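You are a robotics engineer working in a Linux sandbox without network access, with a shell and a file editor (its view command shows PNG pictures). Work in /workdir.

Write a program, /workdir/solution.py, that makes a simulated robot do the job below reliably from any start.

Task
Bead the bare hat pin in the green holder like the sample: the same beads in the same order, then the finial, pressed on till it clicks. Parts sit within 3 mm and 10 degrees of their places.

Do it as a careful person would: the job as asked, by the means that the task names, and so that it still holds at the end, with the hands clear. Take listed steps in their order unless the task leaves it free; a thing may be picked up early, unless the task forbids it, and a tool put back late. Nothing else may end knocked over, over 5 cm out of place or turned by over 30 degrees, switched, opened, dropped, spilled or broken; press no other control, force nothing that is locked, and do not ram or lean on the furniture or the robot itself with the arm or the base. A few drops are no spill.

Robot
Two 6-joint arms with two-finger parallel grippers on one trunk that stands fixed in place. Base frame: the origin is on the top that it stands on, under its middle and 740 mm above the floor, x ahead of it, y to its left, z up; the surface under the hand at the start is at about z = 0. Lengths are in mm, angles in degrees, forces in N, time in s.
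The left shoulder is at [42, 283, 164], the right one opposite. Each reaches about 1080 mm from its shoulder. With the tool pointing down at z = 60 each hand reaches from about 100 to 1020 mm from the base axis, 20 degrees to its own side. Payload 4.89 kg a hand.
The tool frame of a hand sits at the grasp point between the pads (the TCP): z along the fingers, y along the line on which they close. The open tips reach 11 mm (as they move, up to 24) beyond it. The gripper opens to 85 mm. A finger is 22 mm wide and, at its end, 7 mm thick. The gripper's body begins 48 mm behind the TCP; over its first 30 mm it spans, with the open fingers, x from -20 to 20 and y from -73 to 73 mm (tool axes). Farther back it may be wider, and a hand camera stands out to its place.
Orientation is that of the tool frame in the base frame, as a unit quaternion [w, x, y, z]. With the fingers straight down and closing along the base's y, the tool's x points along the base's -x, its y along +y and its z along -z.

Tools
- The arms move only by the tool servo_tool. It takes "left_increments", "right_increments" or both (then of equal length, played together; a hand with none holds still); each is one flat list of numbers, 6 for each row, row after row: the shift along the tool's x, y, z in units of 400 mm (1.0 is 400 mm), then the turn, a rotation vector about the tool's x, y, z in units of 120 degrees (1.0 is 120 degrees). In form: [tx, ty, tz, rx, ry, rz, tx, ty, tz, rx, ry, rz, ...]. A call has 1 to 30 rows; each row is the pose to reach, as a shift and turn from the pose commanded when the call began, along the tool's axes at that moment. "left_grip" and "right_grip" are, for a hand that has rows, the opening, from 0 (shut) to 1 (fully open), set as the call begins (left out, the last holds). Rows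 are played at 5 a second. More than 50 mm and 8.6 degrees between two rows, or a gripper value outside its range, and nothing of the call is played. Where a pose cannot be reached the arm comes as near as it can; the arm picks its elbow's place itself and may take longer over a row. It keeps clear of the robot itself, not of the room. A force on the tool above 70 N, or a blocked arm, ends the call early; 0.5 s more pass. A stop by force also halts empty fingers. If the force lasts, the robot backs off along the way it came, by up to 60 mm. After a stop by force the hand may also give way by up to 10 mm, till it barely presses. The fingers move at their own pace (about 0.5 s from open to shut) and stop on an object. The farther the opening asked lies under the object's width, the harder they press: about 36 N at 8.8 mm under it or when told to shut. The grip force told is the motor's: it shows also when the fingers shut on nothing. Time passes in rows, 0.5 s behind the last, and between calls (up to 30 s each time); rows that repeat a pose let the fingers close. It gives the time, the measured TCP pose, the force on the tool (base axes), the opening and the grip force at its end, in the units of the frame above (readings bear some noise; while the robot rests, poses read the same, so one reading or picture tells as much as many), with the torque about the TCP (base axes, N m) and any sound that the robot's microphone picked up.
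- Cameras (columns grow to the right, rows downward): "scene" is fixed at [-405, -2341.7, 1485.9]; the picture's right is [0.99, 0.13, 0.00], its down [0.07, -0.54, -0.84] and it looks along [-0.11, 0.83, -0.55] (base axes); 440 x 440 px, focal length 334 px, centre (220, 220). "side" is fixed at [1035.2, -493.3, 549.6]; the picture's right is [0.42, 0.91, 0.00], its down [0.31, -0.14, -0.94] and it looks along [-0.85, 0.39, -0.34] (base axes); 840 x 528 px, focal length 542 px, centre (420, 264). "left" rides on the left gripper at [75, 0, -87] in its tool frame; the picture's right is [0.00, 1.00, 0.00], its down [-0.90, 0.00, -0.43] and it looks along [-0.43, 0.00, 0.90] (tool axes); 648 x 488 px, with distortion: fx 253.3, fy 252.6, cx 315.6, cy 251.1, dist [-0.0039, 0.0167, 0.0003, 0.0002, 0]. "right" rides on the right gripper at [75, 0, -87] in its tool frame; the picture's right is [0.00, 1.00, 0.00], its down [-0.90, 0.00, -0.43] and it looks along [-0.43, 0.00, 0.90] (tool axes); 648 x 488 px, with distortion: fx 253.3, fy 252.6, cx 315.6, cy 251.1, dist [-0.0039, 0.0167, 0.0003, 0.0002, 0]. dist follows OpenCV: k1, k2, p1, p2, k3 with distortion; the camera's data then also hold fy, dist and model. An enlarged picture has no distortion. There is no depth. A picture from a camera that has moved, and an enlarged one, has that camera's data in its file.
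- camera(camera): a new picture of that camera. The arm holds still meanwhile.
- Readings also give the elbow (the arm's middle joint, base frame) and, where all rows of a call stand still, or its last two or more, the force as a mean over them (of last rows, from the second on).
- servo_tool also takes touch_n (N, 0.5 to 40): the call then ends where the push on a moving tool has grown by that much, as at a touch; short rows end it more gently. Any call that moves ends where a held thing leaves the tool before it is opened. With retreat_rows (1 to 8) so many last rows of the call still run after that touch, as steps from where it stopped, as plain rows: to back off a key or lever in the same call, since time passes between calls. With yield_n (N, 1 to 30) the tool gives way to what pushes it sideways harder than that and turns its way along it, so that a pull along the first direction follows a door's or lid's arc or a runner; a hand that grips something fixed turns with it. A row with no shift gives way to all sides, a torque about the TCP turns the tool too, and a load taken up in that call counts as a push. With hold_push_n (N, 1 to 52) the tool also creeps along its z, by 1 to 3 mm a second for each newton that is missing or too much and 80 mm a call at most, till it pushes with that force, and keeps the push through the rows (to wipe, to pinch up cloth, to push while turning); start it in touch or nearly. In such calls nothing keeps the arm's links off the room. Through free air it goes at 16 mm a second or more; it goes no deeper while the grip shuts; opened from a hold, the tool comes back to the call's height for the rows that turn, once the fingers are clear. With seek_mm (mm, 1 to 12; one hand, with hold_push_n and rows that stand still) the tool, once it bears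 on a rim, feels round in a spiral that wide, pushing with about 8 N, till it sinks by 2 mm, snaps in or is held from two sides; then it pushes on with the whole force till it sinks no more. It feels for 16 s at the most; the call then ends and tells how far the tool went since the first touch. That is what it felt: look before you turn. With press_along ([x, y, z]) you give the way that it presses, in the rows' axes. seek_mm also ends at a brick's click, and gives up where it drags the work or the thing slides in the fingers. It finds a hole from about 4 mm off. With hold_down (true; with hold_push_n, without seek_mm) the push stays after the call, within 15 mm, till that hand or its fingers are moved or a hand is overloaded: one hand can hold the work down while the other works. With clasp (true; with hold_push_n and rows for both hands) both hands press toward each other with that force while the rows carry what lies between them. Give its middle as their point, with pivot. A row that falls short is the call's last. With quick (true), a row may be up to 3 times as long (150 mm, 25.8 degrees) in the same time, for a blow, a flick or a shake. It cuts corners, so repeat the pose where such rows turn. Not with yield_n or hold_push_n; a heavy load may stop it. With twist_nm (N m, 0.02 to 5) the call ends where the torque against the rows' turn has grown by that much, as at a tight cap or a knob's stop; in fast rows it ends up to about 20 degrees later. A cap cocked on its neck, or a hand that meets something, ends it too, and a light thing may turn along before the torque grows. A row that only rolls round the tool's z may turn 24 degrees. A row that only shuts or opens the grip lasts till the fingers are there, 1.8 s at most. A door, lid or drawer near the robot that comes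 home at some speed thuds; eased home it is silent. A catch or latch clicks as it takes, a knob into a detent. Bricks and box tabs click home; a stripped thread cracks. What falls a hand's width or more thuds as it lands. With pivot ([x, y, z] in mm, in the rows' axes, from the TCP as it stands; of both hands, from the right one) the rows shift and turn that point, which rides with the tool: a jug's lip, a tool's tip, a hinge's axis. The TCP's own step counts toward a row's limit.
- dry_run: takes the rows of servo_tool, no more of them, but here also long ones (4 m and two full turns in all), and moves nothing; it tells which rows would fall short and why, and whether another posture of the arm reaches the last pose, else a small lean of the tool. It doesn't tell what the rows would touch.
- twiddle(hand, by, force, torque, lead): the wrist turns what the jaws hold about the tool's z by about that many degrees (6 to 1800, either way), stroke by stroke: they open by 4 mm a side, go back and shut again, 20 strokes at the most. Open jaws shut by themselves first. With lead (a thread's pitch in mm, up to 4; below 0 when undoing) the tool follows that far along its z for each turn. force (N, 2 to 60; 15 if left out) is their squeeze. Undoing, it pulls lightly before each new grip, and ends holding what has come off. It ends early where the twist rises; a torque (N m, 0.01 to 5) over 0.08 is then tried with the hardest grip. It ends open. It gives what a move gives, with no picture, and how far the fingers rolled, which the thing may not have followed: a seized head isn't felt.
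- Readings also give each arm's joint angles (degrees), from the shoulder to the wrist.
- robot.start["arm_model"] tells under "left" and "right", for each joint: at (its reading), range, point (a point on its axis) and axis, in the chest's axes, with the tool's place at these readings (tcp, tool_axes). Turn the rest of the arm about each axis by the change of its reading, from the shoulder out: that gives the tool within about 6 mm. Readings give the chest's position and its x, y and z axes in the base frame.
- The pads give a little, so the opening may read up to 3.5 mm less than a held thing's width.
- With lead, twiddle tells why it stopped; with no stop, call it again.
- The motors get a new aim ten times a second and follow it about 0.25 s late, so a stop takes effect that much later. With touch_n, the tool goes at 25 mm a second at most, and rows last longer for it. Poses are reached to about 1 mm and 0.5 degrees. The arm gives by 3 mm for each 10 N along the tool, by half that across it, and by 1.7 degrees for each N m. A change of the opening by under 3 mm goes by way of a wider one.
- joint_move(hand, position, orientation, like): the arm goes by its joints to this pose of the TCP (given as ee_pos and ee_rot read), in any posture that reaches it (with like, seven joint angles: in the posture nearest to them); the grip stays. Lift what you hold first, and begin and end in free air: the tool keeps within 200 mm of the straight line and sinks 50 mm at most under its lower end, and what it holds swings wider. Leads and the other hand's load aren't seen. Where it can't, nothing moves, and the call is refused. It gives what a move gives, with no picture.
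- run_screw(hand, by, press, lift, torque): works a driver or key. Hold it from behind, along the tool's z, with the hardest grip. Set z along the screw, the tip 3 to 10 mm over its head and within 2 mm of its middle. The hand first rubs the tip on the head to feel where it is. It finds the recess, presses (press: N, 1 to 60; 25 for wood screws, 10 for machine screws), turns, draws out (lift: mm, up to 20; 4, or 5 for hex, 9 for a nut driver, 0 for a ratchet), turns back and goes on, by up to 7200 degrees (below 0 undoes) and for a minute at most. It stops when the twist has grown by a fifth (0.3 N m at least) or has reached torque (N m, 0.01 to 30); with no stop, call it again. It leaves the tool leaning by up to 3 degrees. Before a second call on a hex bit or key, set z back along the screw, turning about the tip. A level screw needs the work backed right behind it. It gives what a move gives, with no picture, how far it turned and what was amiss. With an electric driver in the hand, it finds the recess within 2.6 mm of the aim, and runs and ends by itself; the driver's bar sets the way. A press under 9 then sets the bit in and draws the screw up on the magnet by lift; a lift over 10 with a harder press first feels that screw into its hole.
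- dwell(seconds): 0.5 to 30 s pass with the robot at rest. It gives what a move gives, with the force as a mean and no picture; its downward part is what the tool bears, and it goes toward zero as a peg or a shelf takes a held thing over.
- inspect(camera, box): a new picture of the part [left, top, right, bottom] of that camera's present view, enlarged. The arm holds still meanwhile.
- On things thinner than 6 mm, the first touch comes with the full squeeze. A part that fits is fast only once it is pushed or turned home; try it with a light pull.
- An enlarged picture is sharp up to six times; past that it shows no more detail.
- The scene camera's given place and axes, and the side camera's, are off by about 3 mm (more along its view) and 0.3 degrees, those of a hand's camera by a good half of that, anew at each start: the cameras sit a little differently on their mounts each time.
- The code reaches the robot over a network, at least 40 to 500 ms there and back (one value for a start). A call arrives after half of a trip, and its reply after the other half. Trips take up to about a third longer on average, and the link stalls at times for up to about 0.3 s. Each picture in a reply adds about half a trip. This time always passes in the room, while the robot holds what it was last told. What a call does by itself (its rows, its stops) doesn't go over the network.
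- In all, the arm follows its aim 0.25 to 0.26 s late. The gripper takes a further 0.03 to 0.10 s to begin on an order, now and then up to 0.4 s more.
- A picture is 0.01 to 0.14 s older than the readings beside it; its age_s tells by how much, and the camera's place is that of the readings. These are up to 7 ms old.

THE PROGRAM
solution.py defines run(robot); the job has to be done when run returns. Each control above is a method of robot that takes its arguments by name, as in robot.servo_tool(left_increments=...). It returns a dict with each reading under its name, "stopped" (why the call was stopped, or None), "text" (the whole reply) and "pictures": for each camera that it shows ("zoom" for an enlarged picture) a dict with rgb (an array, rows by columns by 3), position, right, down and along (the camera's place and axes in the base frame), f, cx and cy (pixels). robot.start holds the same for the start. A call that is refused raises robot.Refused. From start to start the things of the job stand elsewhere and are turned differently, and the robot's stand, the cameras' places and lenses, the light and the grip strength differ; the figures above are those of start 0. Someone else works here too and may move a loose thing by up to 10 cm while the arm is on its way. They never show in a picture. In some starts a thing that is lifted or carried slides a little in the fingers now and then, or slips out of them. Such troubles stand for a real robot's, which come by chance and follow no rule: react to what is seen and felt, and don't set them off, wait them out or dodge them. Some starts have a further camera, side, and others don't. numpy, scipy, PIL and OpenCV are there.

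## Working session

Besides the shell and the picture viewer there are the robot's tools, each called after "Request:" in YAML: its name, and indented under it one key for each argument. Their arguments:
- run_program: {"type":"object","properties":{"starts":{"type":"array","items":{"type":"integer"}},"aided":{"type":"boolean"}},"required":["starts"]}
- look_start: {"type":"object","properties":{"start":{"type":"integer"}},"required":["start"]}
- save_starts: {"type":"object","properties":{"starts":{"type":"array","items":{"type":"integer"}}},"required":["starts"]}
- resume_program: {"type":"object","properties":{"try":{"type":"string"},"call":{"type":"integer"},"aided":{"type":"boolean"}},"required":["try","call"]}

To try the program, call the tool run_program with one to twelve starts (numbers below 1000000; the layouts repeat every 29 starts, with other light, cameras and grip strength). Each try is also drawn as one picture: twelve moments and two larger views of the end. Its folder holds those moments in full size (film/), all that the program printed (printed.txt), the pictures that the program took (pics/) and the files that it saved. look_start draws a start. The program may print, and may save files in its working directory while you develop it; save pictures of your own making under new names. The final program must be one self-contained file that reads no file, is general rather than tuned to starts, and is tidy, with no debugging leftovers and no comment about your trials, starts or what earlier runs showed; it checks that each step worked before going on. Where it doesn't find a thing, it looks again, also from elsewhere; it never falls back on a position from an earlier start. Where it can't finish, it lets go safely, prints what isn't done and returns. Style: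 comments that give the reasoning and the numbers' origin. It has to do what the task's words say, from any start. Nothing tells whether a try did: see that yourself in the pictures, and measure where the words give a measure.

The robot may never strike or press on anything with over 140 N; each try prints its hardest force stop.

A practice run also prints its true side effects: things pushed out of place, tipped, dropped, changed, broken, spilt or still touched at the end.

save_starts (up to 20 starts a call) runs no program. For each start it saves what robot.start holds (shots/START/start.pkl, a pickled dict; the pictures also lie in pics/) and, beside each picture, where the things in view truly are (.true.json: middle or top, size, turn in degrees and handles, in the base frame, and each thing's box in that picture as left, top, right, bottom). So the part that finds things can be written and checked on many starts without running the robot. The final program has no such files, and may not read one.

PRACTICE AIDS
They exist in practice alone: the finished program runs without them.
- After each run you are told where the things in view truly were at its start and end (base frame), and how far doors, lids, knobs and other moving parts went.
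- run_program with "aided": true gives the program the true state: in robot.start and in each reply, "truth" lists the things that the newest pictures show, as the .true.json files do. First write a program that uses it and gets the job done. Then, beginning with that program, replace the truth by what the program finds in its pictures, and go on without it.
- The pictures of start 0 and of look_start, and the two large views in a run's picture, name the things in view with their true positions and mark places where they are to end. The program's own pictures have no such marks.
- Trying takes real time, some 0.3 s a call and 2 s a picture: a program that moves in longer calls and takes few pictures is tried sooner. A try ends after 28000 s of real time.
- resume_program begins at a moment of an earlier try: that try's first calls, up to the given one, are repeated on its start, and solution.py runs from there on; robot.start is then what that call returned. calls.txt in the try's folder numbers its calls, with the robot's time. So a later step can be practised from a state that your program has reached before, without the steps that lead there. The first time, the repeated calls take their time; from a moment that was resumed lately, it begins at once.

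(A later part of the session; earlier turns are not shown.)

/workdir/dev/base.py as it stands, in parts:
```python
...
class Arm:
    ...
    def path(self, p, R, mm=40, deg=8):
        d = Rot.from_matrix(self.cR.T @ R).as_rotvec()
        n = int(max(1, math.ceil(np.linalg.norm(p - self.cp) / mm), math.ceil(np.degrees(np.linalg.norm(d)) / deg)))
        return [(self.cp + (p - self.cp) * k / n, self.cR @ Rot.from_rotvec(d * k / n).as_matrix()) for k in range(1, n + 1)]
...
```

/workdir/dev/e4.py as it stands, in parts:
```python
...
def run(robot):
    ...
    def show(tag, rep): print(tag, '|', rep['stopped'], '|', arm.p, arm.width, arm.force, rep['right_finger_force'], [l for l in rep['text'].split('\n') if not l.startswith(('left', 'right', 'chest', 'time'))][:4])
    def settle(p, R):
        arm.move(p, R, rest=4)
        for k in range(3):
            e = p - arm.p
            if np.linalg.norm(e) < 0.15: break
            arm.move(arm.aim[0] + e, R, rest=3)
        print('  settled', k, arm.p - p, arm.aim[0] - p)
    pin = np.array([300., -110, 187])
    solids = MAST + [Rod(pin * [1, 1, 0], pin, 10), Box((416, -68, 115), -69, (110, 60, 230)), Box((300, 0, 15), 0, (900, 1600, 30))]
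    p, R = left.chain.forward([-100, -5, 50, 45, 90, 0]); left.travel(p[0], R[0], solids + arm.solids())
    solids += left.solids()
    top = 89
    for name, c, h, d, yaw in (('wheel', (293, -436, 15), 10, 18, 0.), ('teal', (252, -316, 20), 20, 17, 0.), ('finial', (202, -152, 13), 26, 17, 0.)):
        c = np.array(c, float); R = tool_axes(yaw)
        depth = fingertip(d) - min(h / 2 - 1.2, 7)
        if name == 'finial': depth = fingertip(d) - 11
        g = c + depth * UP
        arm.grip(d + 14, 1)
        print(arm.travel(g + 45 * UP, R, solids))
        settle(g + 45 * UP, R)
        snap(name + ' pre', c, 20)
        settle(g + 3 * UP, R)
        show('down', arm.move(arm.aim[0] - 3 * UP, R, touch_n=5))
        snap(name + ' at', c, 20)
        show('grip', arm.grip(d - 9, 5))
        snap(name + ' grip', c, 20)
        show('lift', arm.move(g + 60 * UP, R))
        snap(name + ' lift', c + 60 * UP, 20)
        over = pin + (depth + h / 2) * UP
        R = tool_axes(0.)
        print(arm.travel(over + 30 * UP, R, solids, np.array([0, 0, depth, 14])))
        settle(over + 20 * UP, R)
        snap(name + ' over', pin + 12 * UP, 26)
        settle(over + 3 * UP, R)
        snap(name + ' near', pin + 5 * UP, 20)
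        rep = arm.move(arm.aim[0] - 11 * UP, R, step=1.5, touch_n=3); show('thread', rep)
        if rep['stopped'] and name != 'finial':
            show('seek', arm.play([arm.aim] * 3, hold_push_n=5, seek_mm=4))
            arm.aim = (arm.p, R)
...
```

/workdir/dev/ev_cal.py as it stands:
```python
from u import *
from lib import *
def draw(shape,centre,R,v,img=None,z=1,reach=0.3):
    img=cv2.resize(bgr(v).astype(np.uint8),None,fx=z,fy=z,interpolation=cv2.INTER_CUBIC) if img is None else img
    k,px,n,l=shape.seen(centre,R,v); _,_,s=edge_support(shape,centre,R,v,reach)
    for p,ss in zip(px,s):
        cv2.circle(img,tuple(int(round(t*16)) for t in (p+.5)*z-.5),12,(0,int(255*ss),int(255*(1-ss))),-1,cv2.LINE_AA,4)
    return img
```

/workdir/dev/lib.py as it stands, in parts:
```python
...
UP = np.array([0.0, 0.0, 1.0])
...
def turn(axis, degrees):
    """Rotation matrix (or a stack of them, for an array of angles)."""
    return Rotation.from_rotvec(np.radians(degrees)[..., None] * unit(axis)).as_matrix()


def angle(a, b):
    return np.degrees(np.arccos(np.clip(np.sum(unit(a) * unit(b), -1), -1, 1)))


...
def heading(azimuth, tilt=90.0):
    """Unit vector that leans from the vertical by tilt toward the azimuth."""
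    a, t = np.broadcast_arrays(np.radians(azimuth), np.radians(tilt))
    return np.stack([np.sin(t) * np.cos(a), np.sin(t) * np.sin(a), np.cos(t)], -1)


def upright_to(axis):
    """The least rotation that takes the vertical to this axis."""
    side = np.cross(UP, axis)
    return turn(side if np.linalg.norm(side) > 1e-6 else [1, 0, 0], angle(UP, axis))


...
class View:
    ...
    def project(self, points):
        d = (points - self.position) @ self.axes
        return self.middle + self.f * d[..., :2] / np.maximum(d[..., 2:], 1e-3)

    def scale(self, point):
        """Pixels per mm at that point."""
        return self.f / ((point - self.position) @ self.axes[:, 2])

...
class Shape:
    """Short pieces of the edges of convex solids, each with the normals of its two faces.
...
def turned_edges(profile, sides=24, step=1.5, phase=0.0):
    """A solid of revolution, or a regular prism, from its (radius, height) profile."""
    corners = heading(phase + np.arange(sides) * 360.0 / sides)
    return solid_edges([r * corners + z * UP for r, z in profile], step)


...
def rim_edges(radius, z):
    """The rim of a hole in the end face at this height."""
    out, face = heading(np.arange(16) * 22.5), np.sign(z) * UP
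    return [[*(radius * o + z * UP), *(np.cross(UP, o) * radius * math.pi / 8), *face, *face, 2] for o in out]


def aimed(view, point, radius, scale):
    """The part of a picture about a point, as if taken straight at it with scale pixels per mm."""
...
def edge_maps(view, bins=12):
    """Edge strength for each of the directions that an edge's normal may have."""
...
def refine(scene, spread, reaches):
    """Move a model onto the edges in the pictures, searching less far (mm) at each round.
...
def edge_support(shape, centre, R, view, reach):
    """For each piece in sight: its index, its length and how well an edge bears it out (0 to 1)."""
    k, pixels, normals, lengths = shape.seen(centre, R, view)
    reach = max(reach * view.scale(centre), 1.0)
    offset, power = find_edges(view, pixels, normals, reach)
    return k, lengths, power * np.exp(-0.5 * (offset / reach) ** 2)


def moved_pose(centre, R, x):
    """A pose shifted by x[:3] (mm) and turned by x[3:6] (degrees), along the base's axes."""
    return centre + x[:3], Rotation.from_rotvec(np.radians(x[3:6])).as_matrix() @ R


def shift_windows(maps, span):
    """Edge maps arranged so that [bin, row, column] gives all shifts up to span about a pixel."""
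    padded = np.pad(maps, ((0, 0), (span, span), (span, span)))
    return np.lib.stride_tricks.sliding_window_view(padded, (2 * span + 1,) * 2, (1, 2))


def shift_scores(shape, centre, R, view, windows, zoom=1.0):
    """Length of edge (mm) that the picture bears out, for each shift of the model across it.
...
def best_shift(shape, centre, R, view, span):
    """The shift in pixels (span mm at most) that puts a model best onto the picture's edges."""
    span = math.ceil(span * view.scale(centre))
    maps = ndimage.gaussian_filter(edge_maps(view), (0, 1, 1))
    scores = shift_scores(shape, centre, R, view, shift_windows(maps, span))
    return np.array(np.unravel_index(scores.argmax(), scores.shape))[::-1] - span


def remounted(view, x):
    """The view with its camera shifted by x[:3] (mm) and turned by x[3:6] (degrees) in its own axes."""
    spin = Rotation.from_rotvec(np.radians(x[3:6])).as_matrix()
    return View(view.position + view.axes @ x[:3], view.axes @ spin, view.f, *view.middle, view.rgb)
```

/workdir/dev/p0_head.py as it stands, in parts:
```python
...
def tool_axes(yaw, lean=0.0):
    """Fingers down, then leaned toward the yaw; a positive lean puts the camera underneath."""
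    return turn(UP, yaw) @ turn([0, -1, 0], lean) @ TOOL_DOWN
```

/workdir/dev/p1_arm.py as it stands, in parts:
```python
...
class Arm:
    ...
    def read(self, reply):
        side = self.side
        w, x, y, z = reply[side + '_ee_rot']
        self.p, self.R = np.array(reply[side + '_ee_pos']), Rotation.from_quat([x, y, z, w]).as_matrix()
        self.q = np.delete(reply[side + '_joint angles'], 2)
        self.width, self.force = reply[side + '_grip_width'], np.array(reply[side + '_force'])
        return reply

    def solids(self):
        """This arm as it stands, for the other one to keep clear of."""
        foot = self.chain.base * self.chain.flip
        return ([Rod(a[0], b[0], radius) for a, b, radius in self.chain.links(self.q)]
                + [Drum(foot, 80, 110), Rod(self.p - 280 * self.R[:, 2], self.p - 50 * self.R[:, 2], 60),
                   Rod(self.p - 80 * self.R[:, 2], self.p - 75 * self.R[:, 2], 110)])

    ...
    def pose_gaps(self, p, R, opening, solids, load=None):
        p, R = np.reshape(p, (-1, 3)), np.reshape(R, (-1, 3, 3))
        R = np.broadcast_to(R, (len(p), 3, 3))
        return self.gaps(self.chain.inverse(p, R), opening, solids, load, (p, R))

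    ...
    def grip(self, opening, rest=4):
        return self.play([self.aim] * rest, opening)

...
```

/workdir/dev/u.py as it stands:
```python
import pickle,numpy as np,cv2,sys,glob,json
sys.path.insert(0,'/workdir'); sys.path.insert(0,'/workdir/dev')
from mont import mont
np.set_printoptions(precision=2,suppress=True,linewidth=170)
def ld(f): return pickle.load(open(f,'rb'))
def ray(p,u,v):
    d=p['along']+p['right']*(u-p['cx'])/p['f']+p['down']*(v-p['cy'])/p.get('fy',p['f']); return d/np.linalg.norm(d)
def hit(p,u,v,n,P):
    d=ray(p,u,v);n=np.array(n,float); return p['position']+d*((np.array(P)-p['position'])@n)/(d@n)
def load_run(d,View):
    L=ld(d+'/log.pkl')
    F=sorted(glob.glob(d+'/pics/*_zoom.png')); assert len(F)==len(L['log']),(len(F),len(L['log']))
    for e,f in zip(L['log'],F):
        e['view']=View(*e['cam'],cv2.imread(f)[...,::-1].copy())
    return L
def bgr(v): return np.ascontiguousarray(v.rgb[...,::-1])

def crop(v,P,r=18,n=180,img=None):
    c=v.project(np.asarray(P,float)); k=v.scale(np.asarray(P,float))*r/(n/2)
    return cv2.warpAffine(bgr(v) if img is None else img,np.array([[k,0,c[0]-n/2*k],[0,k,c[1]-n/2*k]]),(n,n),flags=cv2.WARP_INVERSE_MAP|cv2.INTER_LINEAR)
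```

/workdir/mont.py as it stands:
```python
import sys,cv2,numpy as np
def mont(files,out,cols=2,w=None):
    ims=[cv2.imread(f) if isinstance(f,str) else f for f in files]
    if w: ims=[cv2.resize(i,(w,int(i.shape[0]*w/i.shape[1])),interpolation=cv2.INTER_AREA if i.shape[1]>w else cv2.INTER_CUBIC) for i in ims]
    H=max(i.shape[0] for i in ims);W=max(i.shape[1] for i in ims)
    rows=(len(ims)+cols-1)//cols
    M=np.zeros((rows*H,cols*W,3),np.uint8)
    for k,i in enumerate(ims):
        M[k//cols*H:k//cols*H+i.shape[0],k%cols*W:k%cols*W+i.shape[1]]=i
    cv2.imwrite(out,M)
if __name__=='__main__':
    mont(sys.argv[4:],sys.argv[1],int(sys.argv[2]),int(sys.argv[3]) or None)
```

View /tmp/m.png

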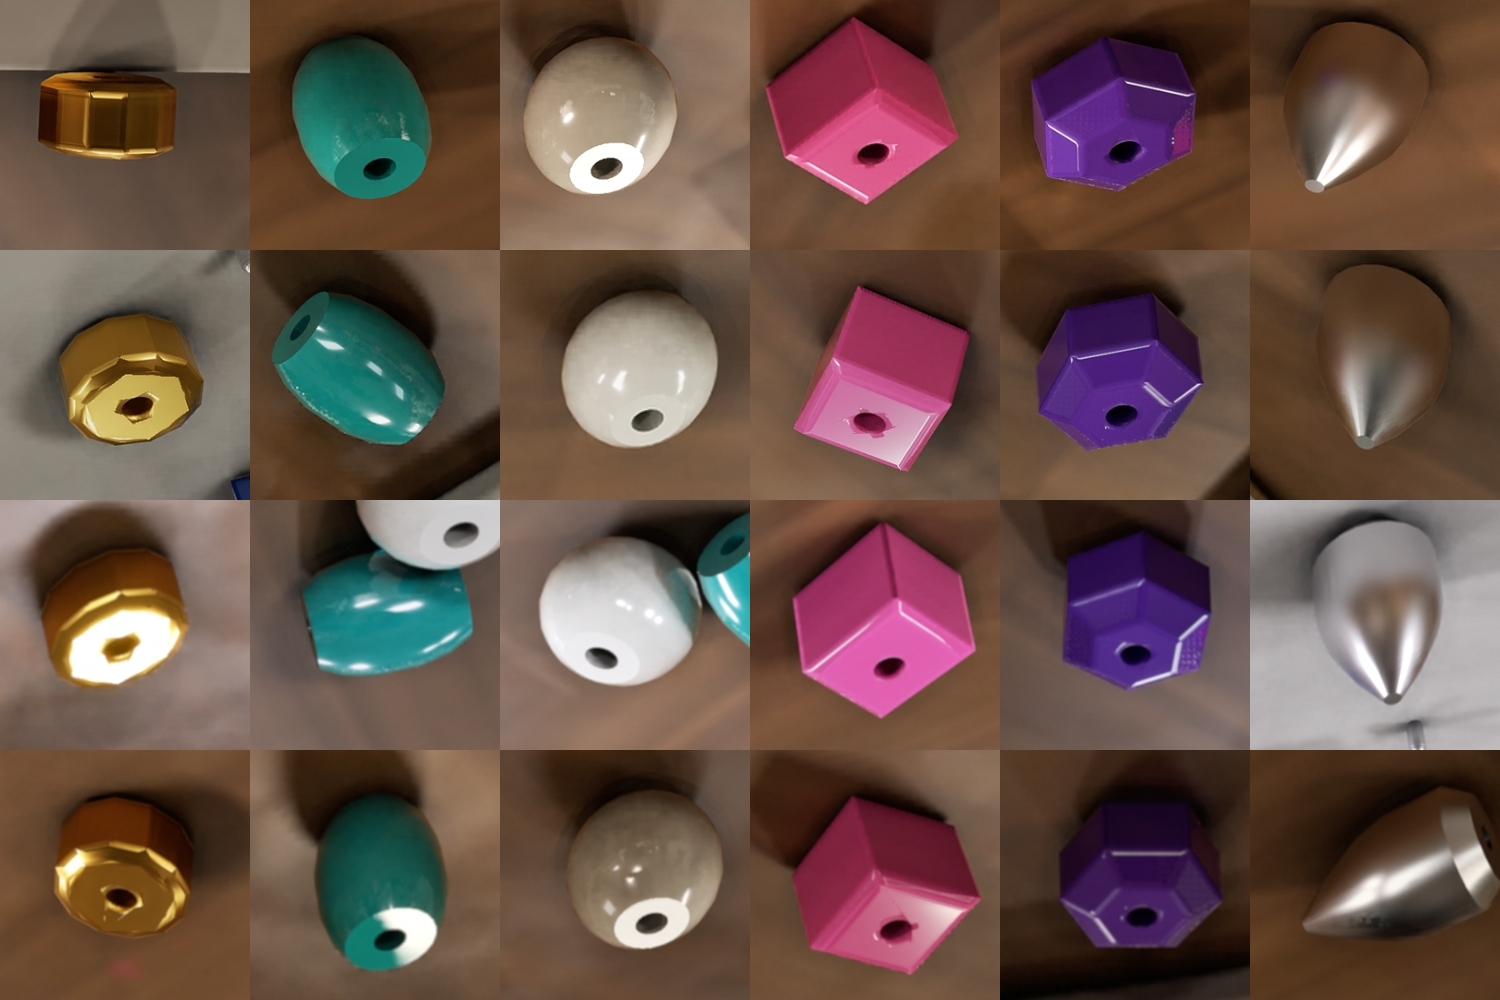

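```bash
cd /workdir && cat > dev/p3_parts.py <<'E'


# ---------------------------------------------------------------------------------------------
# The parts
# ---------------------------------------------------------------------------------------------

class Kind:
    """A kind of part: its colour and its (radius, height) profile, with the hole along z.
    For a part with flats, x is the normal of one of them."""

    def __init__(self, name, hues, profile, flats=0):
        self.name, self.hues, self.flats = name, hues, flats
        self.two_way = profile[0][1] == 0        # a bead is given by its upper half
        if self.two_way:
            profile = [(r, -z) for r, z in profile[:0:-1]] + profile[1 if flats else 0:]
        self.profile = np.array(profile, float)
        r, z = self.profile.T
        sides = flats or 24
        self.height, self.radius = np.ptp(z), np.hypot(r, z).max()
        self.width = 2 * r.max() * (math.cos(math.pi / flats) if flats else 1)
        self.corners = np.vstack([a * heading((np.arange(sides) + 0.5) * 360 / sides) + b * UP for a, b in profile])
        rims = rim_edges(2.2, z[0]) + rim_edges(2.2, z[-1]) if self.two_way else rim_edges(1.8, z[0])
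        self.shape = Shape(turned_edges(profile, sides, 1.5 if flats else 2.5, 180 / sides) + rims)

    def attitudes(self):
        """All ways that it can lie, 14 degrees apart, upright first."""
        axes = [UP] + [heading(azimuth, tilt) for tilt in np.arange(1, 7 if self.two_way else 9) * 15.0
                       for azimuth in np.arange(0, 180 if self.two_way and tilt == 90 else 359, 14 / math.sin(math.radians(tilt)))]
        spins = np.arange(0, 360 / self.flats, 15.0) if self.flats else np.zeros(1)
        return np.concatenate([upright_to(axis) @ turn(UP, spins) for axis in axes])


WHEEL = [(9.0, 0), (9.0, 3.5), (7.5, 5)]
BARREL = [(8.5, 0), (8.2, 3.5), (7.4, 7), (6.0, 10)]
ROUND = [(10.0, 0), (9.6, 2.8), (8.5, 5.3), (6.8, 7.4), (4.6, 9)]
CUBE = [(11.2, 0), (11.2, 8)]
FACETED = [(11.0, 0), (11.0, 3), (6.5, 7)]
FINIAL = Kind('finial', None, [(6, -13), (8, -10), (8.5, -5), (7.6, 0), (5.8, 5), (3.6, 9.5), (1, 13)])
BEADS = [Kind('gold wheel', (28, 55), WHEEL, 12), Kind('teal barrel', (155, 195), BARREL),
         Kind('white round', None, ROUND), Kind('pink cube', (305, 347), CUBE, 4),
         Kind('purple faceted', (250, 290), FACETED, 6), Kind('red round', (349, 368), ROUND),
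         Kind('orange barrel', (18, 40), BARREL), Kind('blue cube', (207, 237), CUBE, 4)]


def fit_of(kind, centre, R, views, reach=0.25):
    """How much of a pose's edges the pictures bear out (0 to 1), and how much of the hole's rim
    in the picture that shows it best."""
    shares, rim = [], 0.0
    for view in views:
        k, lengths, support = edge_support(kind.shape, centre, R, view, reach)
        shares.append(lengths @ support / lengths.sum())
        on_rim = kind.shape.rim[k]
        if lengths[on_rim].sum() > 10:        # of 13.8 mm, so it is not seen edge on
            rim = max(rim, support[on_rim].mean())
    return float(np.mean(shares)), float(rim)


def locate(kind, guess, views, span=7.0):
    """The pose (centre, R) of a part within span of the guess that fits the pictures best:
    every attitude is tried at every place, and the best few are refined."""
    steps = np.arange(-span, span + 0.1, 0.7)
    offsets = np.stack(np.meshgrid(steps, steps, steps), -1).reshape(-1, 3)
    offsets = offsets[np.linalg.norm(offsets, axis=1) <= span]
    coarse, half = [], math.ceil(2.5 * span) + 1
    for view in views:
        patch = aimed(view, guess, 17 + span, 2.5)
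        maps = ndimage.gaussian_filter(edge_maps(patch), (0.5, 0.8, 0.8), mode='wrap')
        column, row = np.round(patch.project(guess + offsets) - patch.middle + half).astype(int).T
        coarse.append((patch, shift_windows(maps, half), row, column))
    tried = []
    for R in kind.attitudes():
        scores = sum(shift_scores(kind.shape, guess, R, patch, windows)[row, column]
                     for patch, windows, row, column in coarse)
        scores[guess[2] + offsets[:, 2] + (kind.corners @ R[2]).min() < -2.5] = -1e3     # in the table
        tried.append((scores.max(), guess + offsets[scores.argmax()], R))
    upright = max((t for t in tried if t[2][2, 2] > 0.999), key=lambda t: t[0])
    starts = [upright]
    for t in sorted(tried, key=lambda t: -t[0]):
        if len(starts) < 5 and all(angle(t[2][:, 2], s[2][:, 2]) > 20 for s in starts):
            starts.append(t)
    patches = [aimed(view, guess, 19 + span, 6.0) for view in views]
    fits = []
    for _, centre, R in starts:
        x = refine(lambda x: [(kind.shape, *moved_pose(centre, R, x), patch) for patch in patches],
                   (2, 2, 2, 10, 10, 10 if kind.flats else 10), (1.3, 1.0, 0.7, 0.5, 0.35))
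        centre, R = moved_pose(centre, R, x)
        score = 0.0
        for patch in patches:
            k, lengths, support = edge_support(kind.shape, centre, R, patch, 0.3)
            score += (lengths * np.where(kind.shape.rim[k], 2.0, 1.0)) @ (support - 0.25)
        fits.append((score, centre, R))
    _, centre, R = max(fits, key=lambda f: f[0])
    return (centre, R) + fit_of(kind, centre, R, patches)
E
cat > build.sh <<'E'
#!/bin/sh
cd /workdir && cat dev/p[0-9]_*.py > dev/lib.py
E
chmod +x build.sh; ./build.sh
cat > dev/cal_old.py <<'E'
from ev_cal import *
from scipy.optimize import least_squares
def fullshape(p=np.array([10,80.2,.8,6.9,85.7,89,1.46,2.3,0.6,187,7.5,32,8.8])):
    e=turned_edges([(p[0],8),(p[0],p[1]-p[2]),(p[0]-p[2],p[1])],24,4)
    e+=turned_edges([(4,p[1]),(p[3],p[4]),(p[3],p[5])],24,100)+turned_edges([(p[6],p[5]),(p[6],p[9]-p[7]),(p[8],p[9])],16,2.6)
    for s in(-1,1): e+=[[q[0],q[1]+s*p[11]]+q[2:] for q in turned_edges([(p[10],8),(p[10],p[12])],24,100) if q[2]>p[12]-.01]
    return Shape(e)
sh=fullshape(); I=np.eye(3); sp=np.array([2,2,2,.2,.2,.2,.3,.3,.5])
def cal(L):
    c=np.array([t for t in L['truth'] if t['name'].startswith('bare')][0]['centre'])*[1,1,0.]
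    V=[e['view'] for e in L['log'] if e['tag'] in('pin','tip')]
    pts=[c+[0,0,85 if v.scale(c+85*UP)<4 and i<len(V)-2 else 186] for i,v in enumerate(V)]
    tgt=[v.project(P)+best_shift(sh,c,I,v,7) for v,P in zip(V,pts)]
    x0=least_squares(lambda x:np.r_[np.concatenate([(remounted(v,x).project(P+x[6:])-t)/v.scale(P)/.4 for v,P,t in zip(V,pts,tgt)]),x/sp],np.zeros(9),loss='soft_l1').x
    return x0+refine(lambda x:[(sh,c+(x0+x)[6:9],I,remounted(v,x0+x)) for v in V],sp,(1.2,1,.7,.5,.3,.3))
def kind_of(name):
    return FINIAL if 'finial' in name else [k for k in BEADS if k.name in name][0]
if __name__=='__main__':
    out={}
    for d in sorted(glob.glob('runs/00[78]_start*')):
        out[d]=cal(load_run(d,View)); print(d,out[d])
    pickle.dump(out,open('dev/cal.pkl','wb'))
E
python3 dev/cal_old.py
cat > /tmp/b.py <<'E'
import sys; sys.path.insert(0,'/workdir/dev')
from cal_old import *
import time
CAL=ld('dev/cal.pkl'); res=[]; rng=np.random.default_rng(0)
for d in sorted(CAL):
    L=load_run(d,View)
    for t in L['truth']:
        V=[remounted(e['view'],CAL[d]) for e in L['log'] if e['tag']==t['name'] and np.allclose(e['P'],t['centre']) and e['side']=='right']
        if len(V)<2: continue
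        K=kind_of(t['name']); t0=time.time()
        c,R,fit,rim=locate(K,np.array(t['centre'])+rng.normal(0,1.5,3),V)
        tl=angle(R[:,2],UP)
        res.append((d,K.name,c,R,fit,rim,t))
        bad=np.abs(c-t['centre']).max()>1.2 or abs(min(tl,180-tl)-min(t['tilt'],180-t['tilt']))>4
        if bad or t['tilt']: print(d[5:],K.name,len(V),c-t['centre'],f"tilt {tl:.0f}/{t['tilt']} fit {fit:.2f} rim {rim:.2f} t {time.time()-t0:.1f}",'BAD' if bad else '')
pickle.dump(res,open('/tmp/res.pkl','wb'))
for K in BEADS[:5]+[FINIAL]:
    r=[x for x in res if x[1]==K.name]; e=np.array([x[2]-x[6]['centre'] for x in r])
    print(K.name,len(r),e.mean(0),e.std(0),np.percentile([x[4] for x in r],[0,50]),np.percentile([x[5] for x in r],[0,50]))
E
python3 /tmp/b.py
```

```text
runs/007_start10 [-0.59  1.1  -0.64  0.04  0.02  0.11 -1.29  0.2  -0.01]
runs/007_start2 [ 1.46  0.82  3.47  0.08  0.25  0.01 -0.86 -0.09  0.18]
runs/007_start8 [-0.92 -1.53  1.97 -0.1  -0.06  0.01 -0.85  0.15 -0.15]
runs/008_start0 [-0.36 -1.73  1.96  0.05 -0.15 -0.13 -0.76 -0.62 -0.06]
runs/008_start12 [-0.53  1.08  0.57  0.03  0.11  0.18 -0.51  0.77  0.2 ]
runs/008_start15 [ 2.12 -0.03  0.83 -0.15 -0.01 -0.06  1.25  0.37  0.85]
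runs/008_start17 [-2.12 -0.9   1.69 -0.04 -0.1  -0.05 -0.31 -1.   -0.18]
runs/008_start18 [ 0.17  0.5  -3.54 -0.08 -0.1   0.05  0.41  0.28  0.17]
runs/008_start21 [-3.11 -1.   -2.63 -0.15  0.02  0.12  0.96  0.24  0.39]
runs/008_start22 [ 0.87 -0.3   0.81 -0.11 -0.18 -0.09 -0.58  1.15 -0.05]
runs/008_start24 [ 0.33 -0.01 -1.05 -0.1   0.01 -0.02  0.84  0.29  1.11]
runs/008_start28 [-0.56  1.04 -2.12  0.    0.1  -0.15  1.34  0.35  0.8 ]
runs/008_start4 [ 0.77  1.59  0.87  0.12  0.03 -0.07  0.15 -1.06 -0.15]
runs/008_start6 [-0.03 -0.28 -2.49  0.09  0.1   0.02  1.11 -0.96  0.45]
runs/008_start7 [ 3.12  1.21  1.39  0.16  0.02 -0.06  0.09 -0.61 -0.7 ]
007_start10 gold wheel 3 [-1.52  0.5  -0.34] tilt 0/0 fit 0.61 rim 0.85 t 1.4 BAD
007_start10 teal barrel 3 [-0.98 -0.39 -0.32] tilt 90/90 fit 0.81 rim 0.72 t 0.9 
007_start10 white round 3 [-1.39  0.03 -0.39] tilt 0/0 fit 0.62 rim 0.69 t 0.9 BAD
007_start10 purple faceted 3 [-1.26  0.35 -0.11] tilt 0/0 fit 0.50 rim 0.70 t 2.1 BAD
007_start10 gold wheel 3 [-1.83  0.58 -0.38] tilt 1/0 fit 0.64 rim 0.80 t 1.4 BAD
007_start10 finial 3 [-1.81 -0.02 -0.41] tilt 1/0 fit 0.58 rim 0.00 t 1.1 BAD
007_start2 gold wheel 3 [-1.69 -0.28  0.33] tilt 1/0 fit 0.74 rim 0.87 t 1.4 BAD
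007_start2 teal barrel 3 [-1.31 -0.26  0.22] tilt 1/0 fit 0.77 rim 0.79 t 0.8 BAD
007_start2 white round 3 [-1.33 -0.45  0.36] tilt 73/71 fit 0.75 rim 0.78 t 0.8 BAD
007_start2 pink cube 3 [-0.64  0.24  0.55] tilt 93/90 fit 0.56 rim 0.88 t 2.5 
007_start2 purple faceted 3 [-1.4  -0.48  0.27] tilt 1/0 fit 0.54 rim 0.71 t 2.0 BAD
007_start2 gold wheel 3 [-1.81 -0.77  0.1 ] tilt 2/0 fit 0.68 rim 0.85 t 1.5 BAD
007_start8 teal barrel 3 [-1.28  0.29 -0.06] tilt 1/0 fit 0.67 rim 0.69 t 0.9 BAD
007_start8 purple faceted 3 [-1.2   0.79 -0.52] tilt 2/180 fit 0.53 rim 0.80 t 2.2 BAD
007_start8 gold wheel 3 [-1.29  0.28 -0.6 ] tilt 1/0 fit 0.72 rim 0.84 t 1.4 BAD
007_start8 finial 3 [-1.32 -0.05 -0.63] tilt 89/90 fit 0.56 rim 0.00 t 1.1 BAD
008_start0 gold wheel 2 [-0.97 -1.24 -0.42] tilt 2/0 fit 0.69 rim 0.81 t 0.9 BAD
008_start0 finial 3 [-1.31 -0.88 -0.91] tilt 2/0 fit 0.57 rim 0.00 t 1.0 BAD
008_start12 teal barrel 2 [-0.43  1.27 -0.68] tilt 1/0 fit 0.70 rim 0.82 t 0.6 BAD
008_start12 gold wheel 3 [ 0.12  0.58 -0.91] tilt 45/43 fit 0.73 rim 0.92 t 1.3 
008_start12 finial 3 [-0.54  0.46 -1.54] tilt 3/0 fit 0.61 rim 0.00 t 1.1 BAD
008_start15 gold wheel 2 [1.21 1.14 0.32] tilt 1/0 fit 0.72 rim 0.83 t 0.9 BAD
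008_start15 finial 3 [1.26 0.68 0.22] tilt 2/0 fit 0.58 rim 0.00 t 1.0 BAD
008_start17 teal barrel 2 [-0.5  -1.44 -0.11] tilt 1/0 fit 0.75 rim 0.77 t 0.5 BAD
008_start17 pink cube 2 [ 0.14 -1.49 -0.43] tilt 3/0 fit 0.72 rim 0.77 t 1.6 BAD
008_start17 purple faceted 2 [-1.01 -1.48 -0.09] tilt 3/0 fit 0.53 rim 0.90 t 1.4 BAD
008_start17 gold wheel 3 [-0.99 -1.1  -0.17] tilt 57/55 fit 0.69 rim 0.87 t 1.3 
008_start18 purple faceted 3 [0.67 0.54 0.68] tilt 2/180 fit 0.60 rim 0.63 t 1.7 
008_start21 white round 3 [1.3  0.9  0.14] tilt 1/0 fit 0.69 rim 0.79 t 0.8 BAD
008_start21 pink cube 2 [ 1.33  1.18 -0.42] tilt 1/0 fit 0.73 rim 0.81 t 1.4 BAD
008_start21 gold wheel 2 [1.45 0.09 0.64] tilt 1/0 fit 0.74 rim 0.81 t 0.8 BAD
008_start22 gold wheel 2 [-0.43  0.59 -0.07] tilt 5/0 fit 0.68 rim 0.89 t 0.8 BAD
008_start22 teal barrel 3 [-0.9   1.43 -0.07] tilt 90/90 fit 0.78 rim 0.84 t 0.7 BAD
008_start22 pink cube 2 [-0.77  1.49  0.17] tilt 2/0 fit 0.67 rim 0.76 t 1.7 BAD
008_start22 gold wheel 2 [-1.7   0.81  0.27] tilt 2/0 fit 0.72 rim 0.88 t 0.9 BAD
008_start24 gold wheel 2 [ 1.26 -0.86  1.28] tilt 3/0 fit 0.67 rim 0.81 t 0.9 BAD
008_start24 teal barrel 2 [1.38 0.51 0.09] tilt 1/0 fit 0.81 rim 0.85 t 0.6 BAD
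008_start24 white round 3 [1.47 0.05 0.45] tilt 79/105 fit 0.60 rim 0.82 t 0.8 BAD
008_start24 pink cube 2 [ 1.58 -0.17  0.72] tilt 2/0 fit 0.66 rim 0.71 t 1.5 BAD
008_start24 purple faceted 3 [0.36 0.37 0.36] tilt 4/180 fit 0.63 rim 0.89 t 2.0 BAD
008_start24 gold wheel 2 [ 1.28  0.02 -0.07] tilt 2/0 fit 0.68 rim 0.84 t 0.9 BAD
008_start24 finial 3 [ 1.71 -0.5  -0.29] tilt 2/0 fit 0.58 rim 0.00 t 1.1 BAD
008_start28 gold wheel 2 [1.78 0.7  0.17] tilt 1/0 fit 0.74 rim 0.81 t 1.0 BAD
008_start28 white round 3 [ 1.35 -0.31  0.02] tilt 1/0 fit 0.68 rim 0.78 t 0.9 BAD
008_start28 pink cube 3 [ 1.44  0.05 -0.4 ] tilt 33/37 fit 0.51 rim 0.68 t 2.3 BAD
008_start28 purple faceted 2 [ 2.03 -0.03  0.57] tilt 3/0 fit 0.56 rim 0.79 t 1.4 BAD
008_start28 gold wheel 2 [ 1.33  0.19 -0.28] tilt 2/0 fit 0.72 rim 0.80 t 0.9 BAD
008_start4 white round 3 [-0.51 -1.9   1.21] tilt 1/0 fit 0.60 rim 0.73 t 0.9 BAD
008_start4 purple faceted 2 [ 0.44 -1.72  0.76] tilt 7/0 fit 0.57 rim 0.89 t 1.4 BAD
008_start4 finial 3 [-1.   -1.56  0.33] tilt 1/0 fit 0.59 rim 0.00 t 1.1 BAD
008_start6 teal barrel 2 [ 1.32 -0.91  0.14] tilt 2/0 fit 0.71 rim 0.84 t 0.6 BAD
008_start6 pink cube 2 [ 0.   -1.65 -0.37] tilt 4/0 fit 0.63 rim 0.58 t 1.7 BAD
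008_start6 purple faceted 2 [ 1.64 -1.17 -0.02] tilt 4/0 fit 0.63 rim 0.75 t 1.4 BAD
008_start6 finial 3 [ 0.43 -1.09 -1.4 ] tilt 3/0 fit 0.55 rim 0.00 t 1.1 BAD
008_start7 gold wheel 3 [-0.52 -1.03 -0.31] tilt 50/52 fit 0.72 rim 0.89 t 1.2 
008_start7 finial 3 [-0.17 -0.9  -1.25] tilt 0/0 fit 0.58 rim 0.00 t 1.0 BAD
gold wheel 30 [-0.17 -0.07 -0.07] [1.11 0.77 0.48] [0.6  0.72] [0.72 0.84]
teal barrel 15 [-0.12  0.04 -0.03] [0.95 0.75 0.38] [0.66 0.74] [0.69 0.79]
white round 15 [-0.07 -0.04  0.07] [0.99 0.82 0.44] [0.6  0.67] [0.69 0.78]
pink cube 15 [-0.03  0.   -0.26] [0.9  0.85 0.62] [0.51 0.66] [0.53 0.72]
purple faceted 15 [-0.06 -0.12  0.1 ] [1.08 0.83 0.46] [0.5  0.57] [0.63 0.8 ]
finial 15 [-0.09 -0.2  -0.6 ] [1.05 0.68 0.56] [0.51 0.58] [0. 0.]
```

```bash
cd /workdir && cat > /tmp/c.py <<'E'
import sys; sys.path.insert(0,'/workdir/dev')
from cal_old import *
CAL=ld('dev/cal.pkl'); res=ld('/tmp/res.pkl')
E=[]
for d in CAL:
    e=np.array([x[2]-x[6]['centre'] for x in res if x[0]==d]); E+=list(e-e.mean(0)); 
print('resid',np.std(E,0))
RUN={d:load_run(d,View) for d in CAL}
def views(x): return [aimed(remounted(e['view'],CAL[x[0]]),x[2],18,7.) for e in RUN[x[0]]['log'] if e['tag']==x[6]['name'] and np.allclose(e['P'],x[6]['centre']) and e['side']=='right']
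specs={'gold wheel':(lambda p:[(p[0],0),(p[0],p[1]),(p[2],p[3])],[9,3.5,7.5,5],12),
 'teal barrel':(lambda p:[(p[0],0),(p[1],3.5),(p[2],7),(p[3],p[4])],[8.5,8.2,7.4,6,10],0),
 'white round':(lambda p:[(p[0],0),(p[1],2.8),(p[2],5.3),(p[3],7.4),(p[4],p[5])],[10,9.6,8.5,6.8,4.6,9],0),
 'pink cube':(lambda p:[(p[0],0),(p[0],p[1]),(p[2],p[3])],[11.3,7,10.2,8],4),
 'purple faceted':(lambda p:[(p[0],0),(p[0],p[1]),(p[2],p[3])],[11,3,6.5,7],6),
 'finial':(lambda p:[(p[0],-13),(p[1],p[7]),(p[2],-5),(p[3],0),(p[4],5),(p[5],9.5),(p[6],p[8])],[6,8,8.5,7.6,5.8,3.6,1,-10,13],0)}
ims=[]
for nm,(f,p,fl) in specs.items():
    p=np.array(p,float); r=[x for x in res if x[1]==nm][:15]; VV=[views(x) for x in r]; poses=[(x[2],x[3]) for x in r]
    for reach in (.8,.6,.4,.3,.3):
        # alternate: Gauss-Newton with poses eliminated
        K=Kind(nm,None,f(p),fl); Ks=[Kind(nm,None,f(p+d),fl) for d in np.eye(len(p))*1e-3]
        ok=[len(k.shape.point)==len(K.shape.point) for k in Ks]
        if not all(ok): p=p+0.004; K=Kind(nm,None,f(p),fl); Ks=[Kind(nm,None,f(p+d),fl) for d in np.eye(len(p))*1e-3]
        cache={}
        def shp(y):
            k=tuple(y)
            if k not in cache: cache[k]=Kind(nm,None,f(p+y),fl).shape
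            return cache[k]
        n=len(p)
        y=refine(lambda y:[(shp(y[:n]),*moved_pose(*poses[i],y[n+6*i:n+6*i+6]),v) for i,V in enumerate(VV) for v in V],np.r_[[.5]*n,np.tile([1,1,1,5,5,5],len(r))],(reach,))
        p=p+y[:n]; poses=[moved_pose(*poses[i],y[n+6*i:n+6*i+6]) for i in range(len(r))]
    K=Kind(nm,None,f(p),fl)
    print(nm,np.round(f(p),2).tolist(),np.mean([fit_of(K,*poses[i],V) for i,V in enumerate(VV)],0))
    ims+=[draw(K.shape,*poses[i],VV[i][-1],reach=.2) for i in (1,2)]
mont(ims,'/tmp/m.png',6)
E
python3 /tmp/c.py
```

```text
resid [0.38 0.41 0.37]
gold wheel [[9.01, 0.0], [9.01, 3.68], [7.21, 5.25]] [0.74 0.86]
teal barrel [[8.3, 0.0], [8.21, 3.5], [7.36, 7.0], [5.84, 10.01]] [0.8  0.81]
white round [[10.14, 0.0], [9.77, 2.8], [8.7, 5.3], [6.88, 7.4], [4.87, 8.92]] [0.73 0.83]
pink cube [[11.32, 0.0], [11.32, 6.78], [10.08, 7.76]] [0.72 0.79]
purple faceted [[11.02, 0.0], [11.02, 3.96], [6.76, 6.99]] [0.75 0.81]
finial [[5.96, -13.0], [8.49, -10.26], [8.53, -5.0], [8.05, 0.0], [5.89, 5.0], [3.34, 9.5], [1.17, 12.82]] [0.69 0.06]
```

View /tmp/m.png

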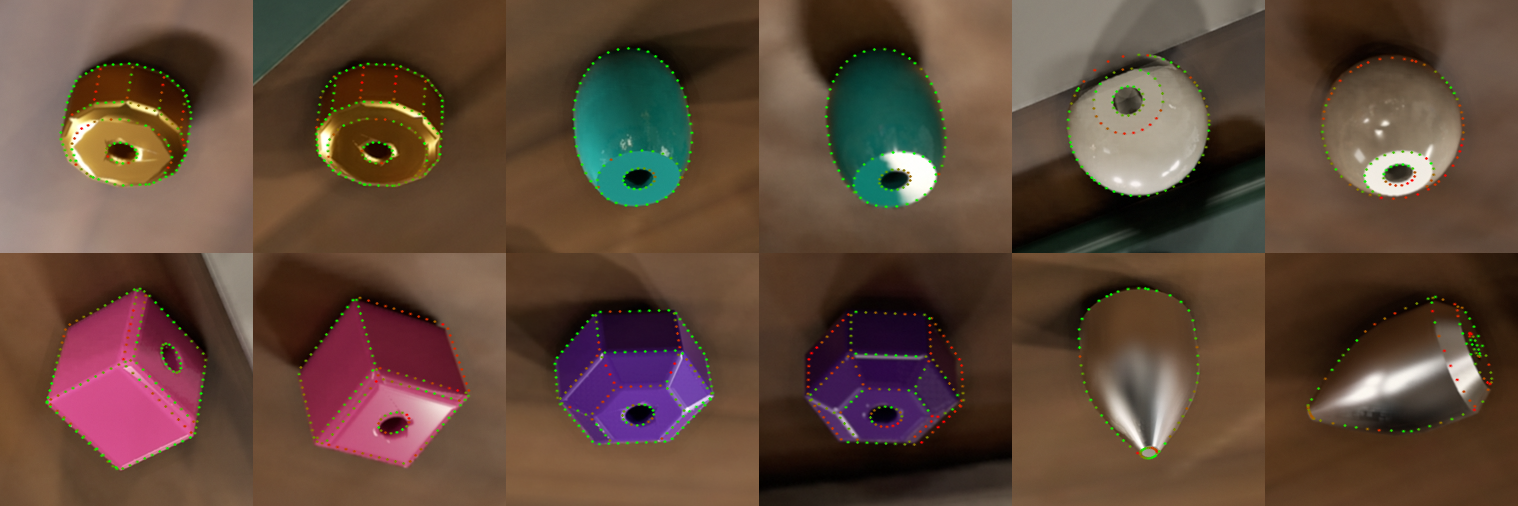

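```bash
cd /workdir && python3 - <<'E'
s=open('dev/e4.py').read()
s=s.replace("(('wheel', (293, -436, 15), 10, 18, 0.), ('teal', (252, -316, 20), 20, 17, 0.), ('finial', (202, -152, 13), 26, 17, 0.))","(('wheel', (243, -117, 5), 10, 18, 90.), ('white', (248.2, 233.3, 9), 18, 20, 45.), ('finial', (200.8, -152.8, 13), 26, 17, 60.))")
s=s.replace("pin = np.array([300., -110, 187])","pin = np.array([299.2, -110.6, 187])")
s=s.replace("        arm.grip(d + 14, 1)\n","        arm.grip(d + 14, 1)\n        print('gap', arm.pose_gaps(g, R, d + 14, solids[:-9] + left.solids()))\n")
s=s.replace("        R = tool_axes(0.)\n","        R = tool_axes(20.)\n")
s=s.replace("if np.linalg.norm(e) < 0.15: break","if np.linalg.norm(e) < 0.25 or np.linalg.norm(e) > 3: break")
open('dev/e4.py','w').write(s)
s=open('dev/p3_parts.py').read()
a=s.index('WHEEL = '); b=s.index('BEADS = ')
s=s[:a]+'''WHEEL = [(9.0, 0), (9.0, 3.55), (7.3, 5)]
BARREL = [(8.45, 0), (8.2, 3.5), (7.35, 7), (5.85, 10)]
ROUND = [(10.05, 0), (9.7, 2.8), (8.65, 5.3), (6.85, 7.4), (4.85, 9)]
CUBE = [(11.3, 0), (11.3, 6.9), (10.0, 8)]
FACETED = [(11.0, 0), (11.0, 4), (6.75, 7)]
FINIAL = Kind('finial', None, [(6, -13), (8.3, -10.2), (8.5, -5), (8.0, 0), (5.9, 5), (3.35, 9.5), (1.1, 13)])
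'''+s[b:]
open('dev/p3_parts.py','w').write(s)
E
./build.sh; cat dev/p0_head.py dev/p1_arm.py dev/e4.py > solution.py
```

```text
(no output)
```

Request:
run_program:
  starts: [0]
  aided: true

```text
start 0: the program ran to its end; ended at 169 s after 101 calls; force stops 1, the hardest at 70 N; side effects: none; picture: runs/011_start0/film.png
truly, at the start (base frame, mm): gold wheel bead middle [244.0, -116.0, 5.0], turned 151.0 degrees; teal barrel bead middle [252.0, -316.0, 20.0], turned -137.0 degrees; white round bead middle [249.0, 234.0, 9.0], turned -53.0 degrees; purple faceted bead middle [53.0, 132.0, 7.0], turned -167.0 degrees; gold wheel bead middle [293.0, -436.0, 15.0], turned 110.0 degrees; pin finial middle [202.0, -152.0, 13.0], turned 103.0 degrees; bare hat pin middle [300.0, -110.0, 100.0], turned -90.0 degrees; sample hat pin middle [416.0, -68.0, 115.0], turned -69.0 degrees; red round bead middle [350.0, -360.0, 19.0], turned -66.0 degrees
truly, at the end (base frame, mm): gold wheel bead middle [244.0, -116.0, 5.0], turned 151.0 degrees; teal barrel bead middle [252.0, -316.0, 20.0], turned -137.0 degrees; white round bead middle [301.0, -110.0, 99.0], turned -84.0 degrees; pink cube bead middle [227.0, -77.0, 8.0], turned 15.0 degrees; purple faceted bead middle [53.0, 132.0, 7.0], turned -167.0 degrees; gold wheel bead middle [293.0, -436.0, 15.0], turned 110.0 degrees; pin finial middle [300.0, -110.0, 192.0], turned 63.0 degrees; bare hat pin middle [300.0, -110.0, 100.0], turned -102.0 degrees; sample hat pin middle [416.0, -68.0, 115.0], turned -69.0 degrees; blue cube bead middle [260.0, 90.0, 18.0], turned -90.0 degrees; bead board middle [290.0, 90.0, 8.0], turned -90.0 degrees; orange barrel bead middle [284.0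, -359.0, 20.0], turned -66.0 degrees; bead board middle [311.0, -347.0, 8.0], turned -66.0 degrees; red round bead middle [350.0, -360.0, 19.0], turned -66.0 degrees
n row 6 (right hand)', 'truth', 'pictures']
press | stopped in row 7 (right hand): the force on the tool changed by as much as was asked; the commanded pose now lies on the row's line, as far along as the tool got | [ 300.4 -110.   205.6] 16.6 [ 0.1 -0.2  1. ] 29.0 ['stops so far: 1, the hardest at 70 N', "stopped in row 7 (right hand): the force on the tool changed by as much as was asked; the commanded pose now lies on the row's line, as far along as the tool got"]
time: 160.4
left_ee_pos: [132.7, 778.0, 622.1]
left_ee_rot: [0.001, 0.764, -0.645, -0.001]
left_force: [0.2, -0.3, 0.4]
left_wrist_torque: [0.02, -0.02, 0.02]
left_grip_width: 85.1
left_finger_force: 0.1
left_joint angles: [-99.9, -5.1, 0.0, 50.1, 45.1, 90.2, -0.3]
left_elbow: [69.6, 383.0, 587.6]
right_ee_pos: [300.4, -110.0, 205.6]
right_ee_rot: [0.001, -0.175, 0.984, 0.0]
right_force: [0.1, -0.2, 1.0]
right_wrist_torque: [-0.02, 0.02, -0.03]
right_grip_width: 16.6
right_finger_force: 29.0
right_joint angles: [32.2, -13.9, 0.0, 123.1, 109.3, 90.0, 12.0]
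right_elbow: [-26.9, -467.6, 576.2]
right joints allow a turn about the tool's z of: [160.0, -180.0]
chest position: [0.0, -0.0, 164.0]
chest axes: [[1.0, 0.0, 0.0], [0.0, 1.0, 0.0], [0.0, 0.0, 1.0]]
stops so far: 1, the hardest at 70 N
stopped in row 7 (right hand): the force on the tool changed by as much as was asked; the commanded pose now lies on the row's line, as far along as the tool got 
press | stopped in row 6 (right hand): the force on the tool changed by as much as was asked; the commanded pose now lies on the row's line, as far along as the tool got | [ 300.6 -110.2  205.6] 16.6 [-0.6 -0.2  0.9] 29.4 ['stops so far: 1, the hardest at 70 N', "stopped in row 6 (right hand): the force on the tool changed by as much as was asked; the commanded pose now lies on the row's line, as far along as the tool got"]
 
press | stopped in row 6 (right hand): the force on the tool changed by as much as was asked; the commanded pose now lies on the row's line, as far along as the tool got | [ 300.7 -109.9  205.6] 16.6 [-1.9 -0.1  1. ] 29.0 ['stops so far: 1, the hardest at 70 N', "stopped in row 6 (right hand): the force on the tool changed by as much as was asked; the commanded pose now lies on the row's line, as far along as the tool got"]
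 
open | None | [ 300.7 -109.9  205.6] 31.7 [-1.3  0.2  0.2] 0.0 ['stops so far: 1, the hardest at 70 N']
up | None | [ 299.4 -111.2  248.7] 31.7 [ 0.3 -0.5  0.2] 0.0 ['stops so far: 1, the hardest at 70 N']
```

```bash
cd /workdir && grep -v '^\(left\|right\|chest\|time\)' runs/011_start0/printed.txt | cut -c1-330; python3 mont.py /tmp/m.png 6 300 runs/011_start0/pics/*zoom.png
```

```text
gap [-23.48847176]
False
  settled 0 [ 2.6        -2.3         0.74015436] [0.00000000e+00 1.42108547e-14 2.84217094e-14]
  settled 0 [-0.2        -2.2        27.04015436] [-0.2        -2.2        27.04015436]
down | stopped in row 2 (right hand): the force on the tool changed by as much as was asked; the commanded pose now lies on the row's line, as far along as the tool got | [ 243.2 -119.7   55.9] 31.8 [-0.9 -1.7  0.8] 0.0 ['stops so far: 1, the hardest at 70 N', "stopped in row 2 (right hand): the force on the tool changed by as m
grip | None | [ 243.2 -119.8   55.9] 7.9 [ 0.1 -0.7  0.1] 0.1 ['stops so far: 1, the hardest at 70 N']
lift | None | [ 241.4 -120.4   82.6] 7.7 [ -1.5 -13.   -5.2] 0.1 ['stops so far: 1, the hardest at 70 N']
False
  settled 2 [ 0.3        -0.4        -0.45984564] [-0.1        -0.3        -0.32046308]
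  settled 2 [-0.5        -0.3        -0.05984564] [-0.3         0.6         0.17953692]
thread | None | [ 298.5 -110.   204.1] 8.0 [ 0.3 -1.3  0.4] 0.0 ['stops so far: 1, the hardest at 70 N']
lower | None | [ 299.3 -110.9  158.8] 8.0 [ 0.1 -0.1 -0.4] 0.1 ['stops so far: 1, the hardest at 70 N']
open | None | [ 299.3 -110.9  158.8] 29.9 [0.7 0.8 0.3] 0.0 ['stops so far: 1, the hardest at 70 N']
up | None | [ 298.1 -111.3  247. ] 29.9 [ 0.3 -0.3 -0.7] 0.1 ['stops so far: 1, the hardest at 70 N']
gap [-19.94509918]
True
  settled 2 [ 0.          0.3        -0.28085719] [ 0.6        -0.5        -0.05742844]
  settled 2 [0.5        0.6        0.11914281] [ 1.90000000e+00  2.84217094e-14 -5.57428440e-01]
down | None | [248.8 234.2  26.2] 34.0 [-0.1  0.   0.3] 0.0 ['stops so far: 1, the hardest at 70 N']
grip | None | [248.8 234.2  26.2] 19.9 [-0.7 -0.4 -0.1] 28.5 ['stops so far: 1, the hardest at 70 N']
lift | None | [248.3 233.1  87.7] 19.9 [ 0.4 -0.9 -0.3] 29.0 ['stops so far: 1, the hardest at 70 N']
True
  settled 2 [-0.2         0.2         0.01914281] [-0.4         0.1         0.84257156]
  settled 2 [0.1        0.5        0.41914281] [-0.2        -0.4        -0.25742844]
thread | None | [ 299.6 -111.   204.6] 19.9 [-0.3  0.2 -0.1] 28.3 ['stops so far: 1, the hardest at 70 N']
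lower | None | [ 298.1 -111.2  161. ] 19.9 [ 0.7  1.1 -0.3] 28.8 ['stops so far: 1, the hardest at 70 N']
open | None | [ 298.1 -111.2  161. ] 32.4 [0.  0.2 0.1] 0.0 ['stops so far: 1, the hardest at 70 N']
up | None | [ 298.3 -111.3  247.6] 32.4 [-0.1  0.   0.1] 0.0 ['stops so far: 1, the hardest at 70 N']
gap [-20.13442761]
True
  settled 2 [-0.4         0.3         0.30727478] [ 0.4         1.6        -0.72182435]
  settled 2 [-0.2         0.5        -0.49272522] [-0.1        -0.7        -0.22182435]
down | None | [ 200.8 -153.    26.6] 30.7 [-0.4  0.9  0.4] 0.1 ['stops so far: 1, the hardest at 70 N']
grip | None | [ 200.8 -153.    26.6] 16.6 [0.1 0.2 0. ] 29.7 ['stops so far: 1, the hardest at 70 N']
lift | None | [ 201.2 -153.4   86.4] 16.6 [-0.7 -0.5  0.1] 29.4 ['stops so far: 1, the hardest at 70 N']
True
  settled 2 [ 0.2        -0.2        -0.59272522] [ 1.1        -0.2        -0.02182435]
  settled 2 [0.6        0.1        0.50727478] [1.1        0.3        0.07817565]
thread | None | [ 300.  -110.1  205.7] 16.6 [-1.1 -0.4 -0.9] 29.7 ['heard: snap', 'stops so far: 1, the hardest at 70 N']
press | stopped in row 6 (right hand): the force on the tool changed by as much as was asked; the commanded pose now lies on the row's line, as far along as the tool got | [ 300.5 -110.   205.6] 16.6 [0.  0.2 0.1] 29.7 ['stops so far: 1, the hardest at 70 N', "stopped in row 6 (right hand): the force on the tool changed by as mu
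 ['stopped', 'text', 'time', 'left_ee_pos', 'left_ee_rot', 'left_force', 'left_wrist_torque', 'left_grip_width', 'left_finger_force', 'left_joint angles', 'left_elbow', 'right_ee_pos', 'right_ee_rot', 'right_force', 'right_wrist_torque', 'right_grip_width', 'right_finger_force', 'right_joint angles', 'right_elbow', "right joints
press | stopped in row 7 (right hand): the force on the tool changed by as much as was asked; the commanded pose now lies on the row's line, as far along as the tool got | [ 300.4 -110.   205.6] 16.6 [ 0.1 -0.2  1. ] 29.0 ['stops so far: 1, the hardest at 70 N', "stopped in row 7 (right hand): the force on the tool changed by as
stops so far: 1, the hardest at 70 N
stopped in row 7 (right hand): the force on the tool changed by as much as was asked; the commanded pose now lies on the row's line, as far along as the tool got 
press | stopped in row 6 (right hand): the force on the tool changed by as much as was asked; the commanded pose now lies on the row's line, as far along as the tool got | [ 300.6 -110.2  205.6] 16.6 [-0.6 -0.2  0.9] 29.4 ['stops so far: 1, the hardest at 70 N', "stopped in row 6 (right hand): the force on the tool changed by as
 
press | stopped in row 6 (right hand): the force on the tool changed by as much as was asked; the commanded pose now lies on the row's line, as far along as the tool got | [ 300.7 -109.9  205.6] 16.6 [-1.9 -0.1  1. ] 29.0 ['stops so far: 1, the hardest at 70 N', "stopped in row 6 (right hand): the force on the tool changed by as
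 
open | None | [ 300.7 -109.9  205.6] 31.7 [-1.3  0.2  0.2] 0.0 ['stops so far: 1, the hardest at 70 N']
up | None | [ 299.4 -111.2  248.7] 31.7 [ 0.3 -0.5  0.2] 0.0 ['stops so far: 1, the hardest at 70 N']
```

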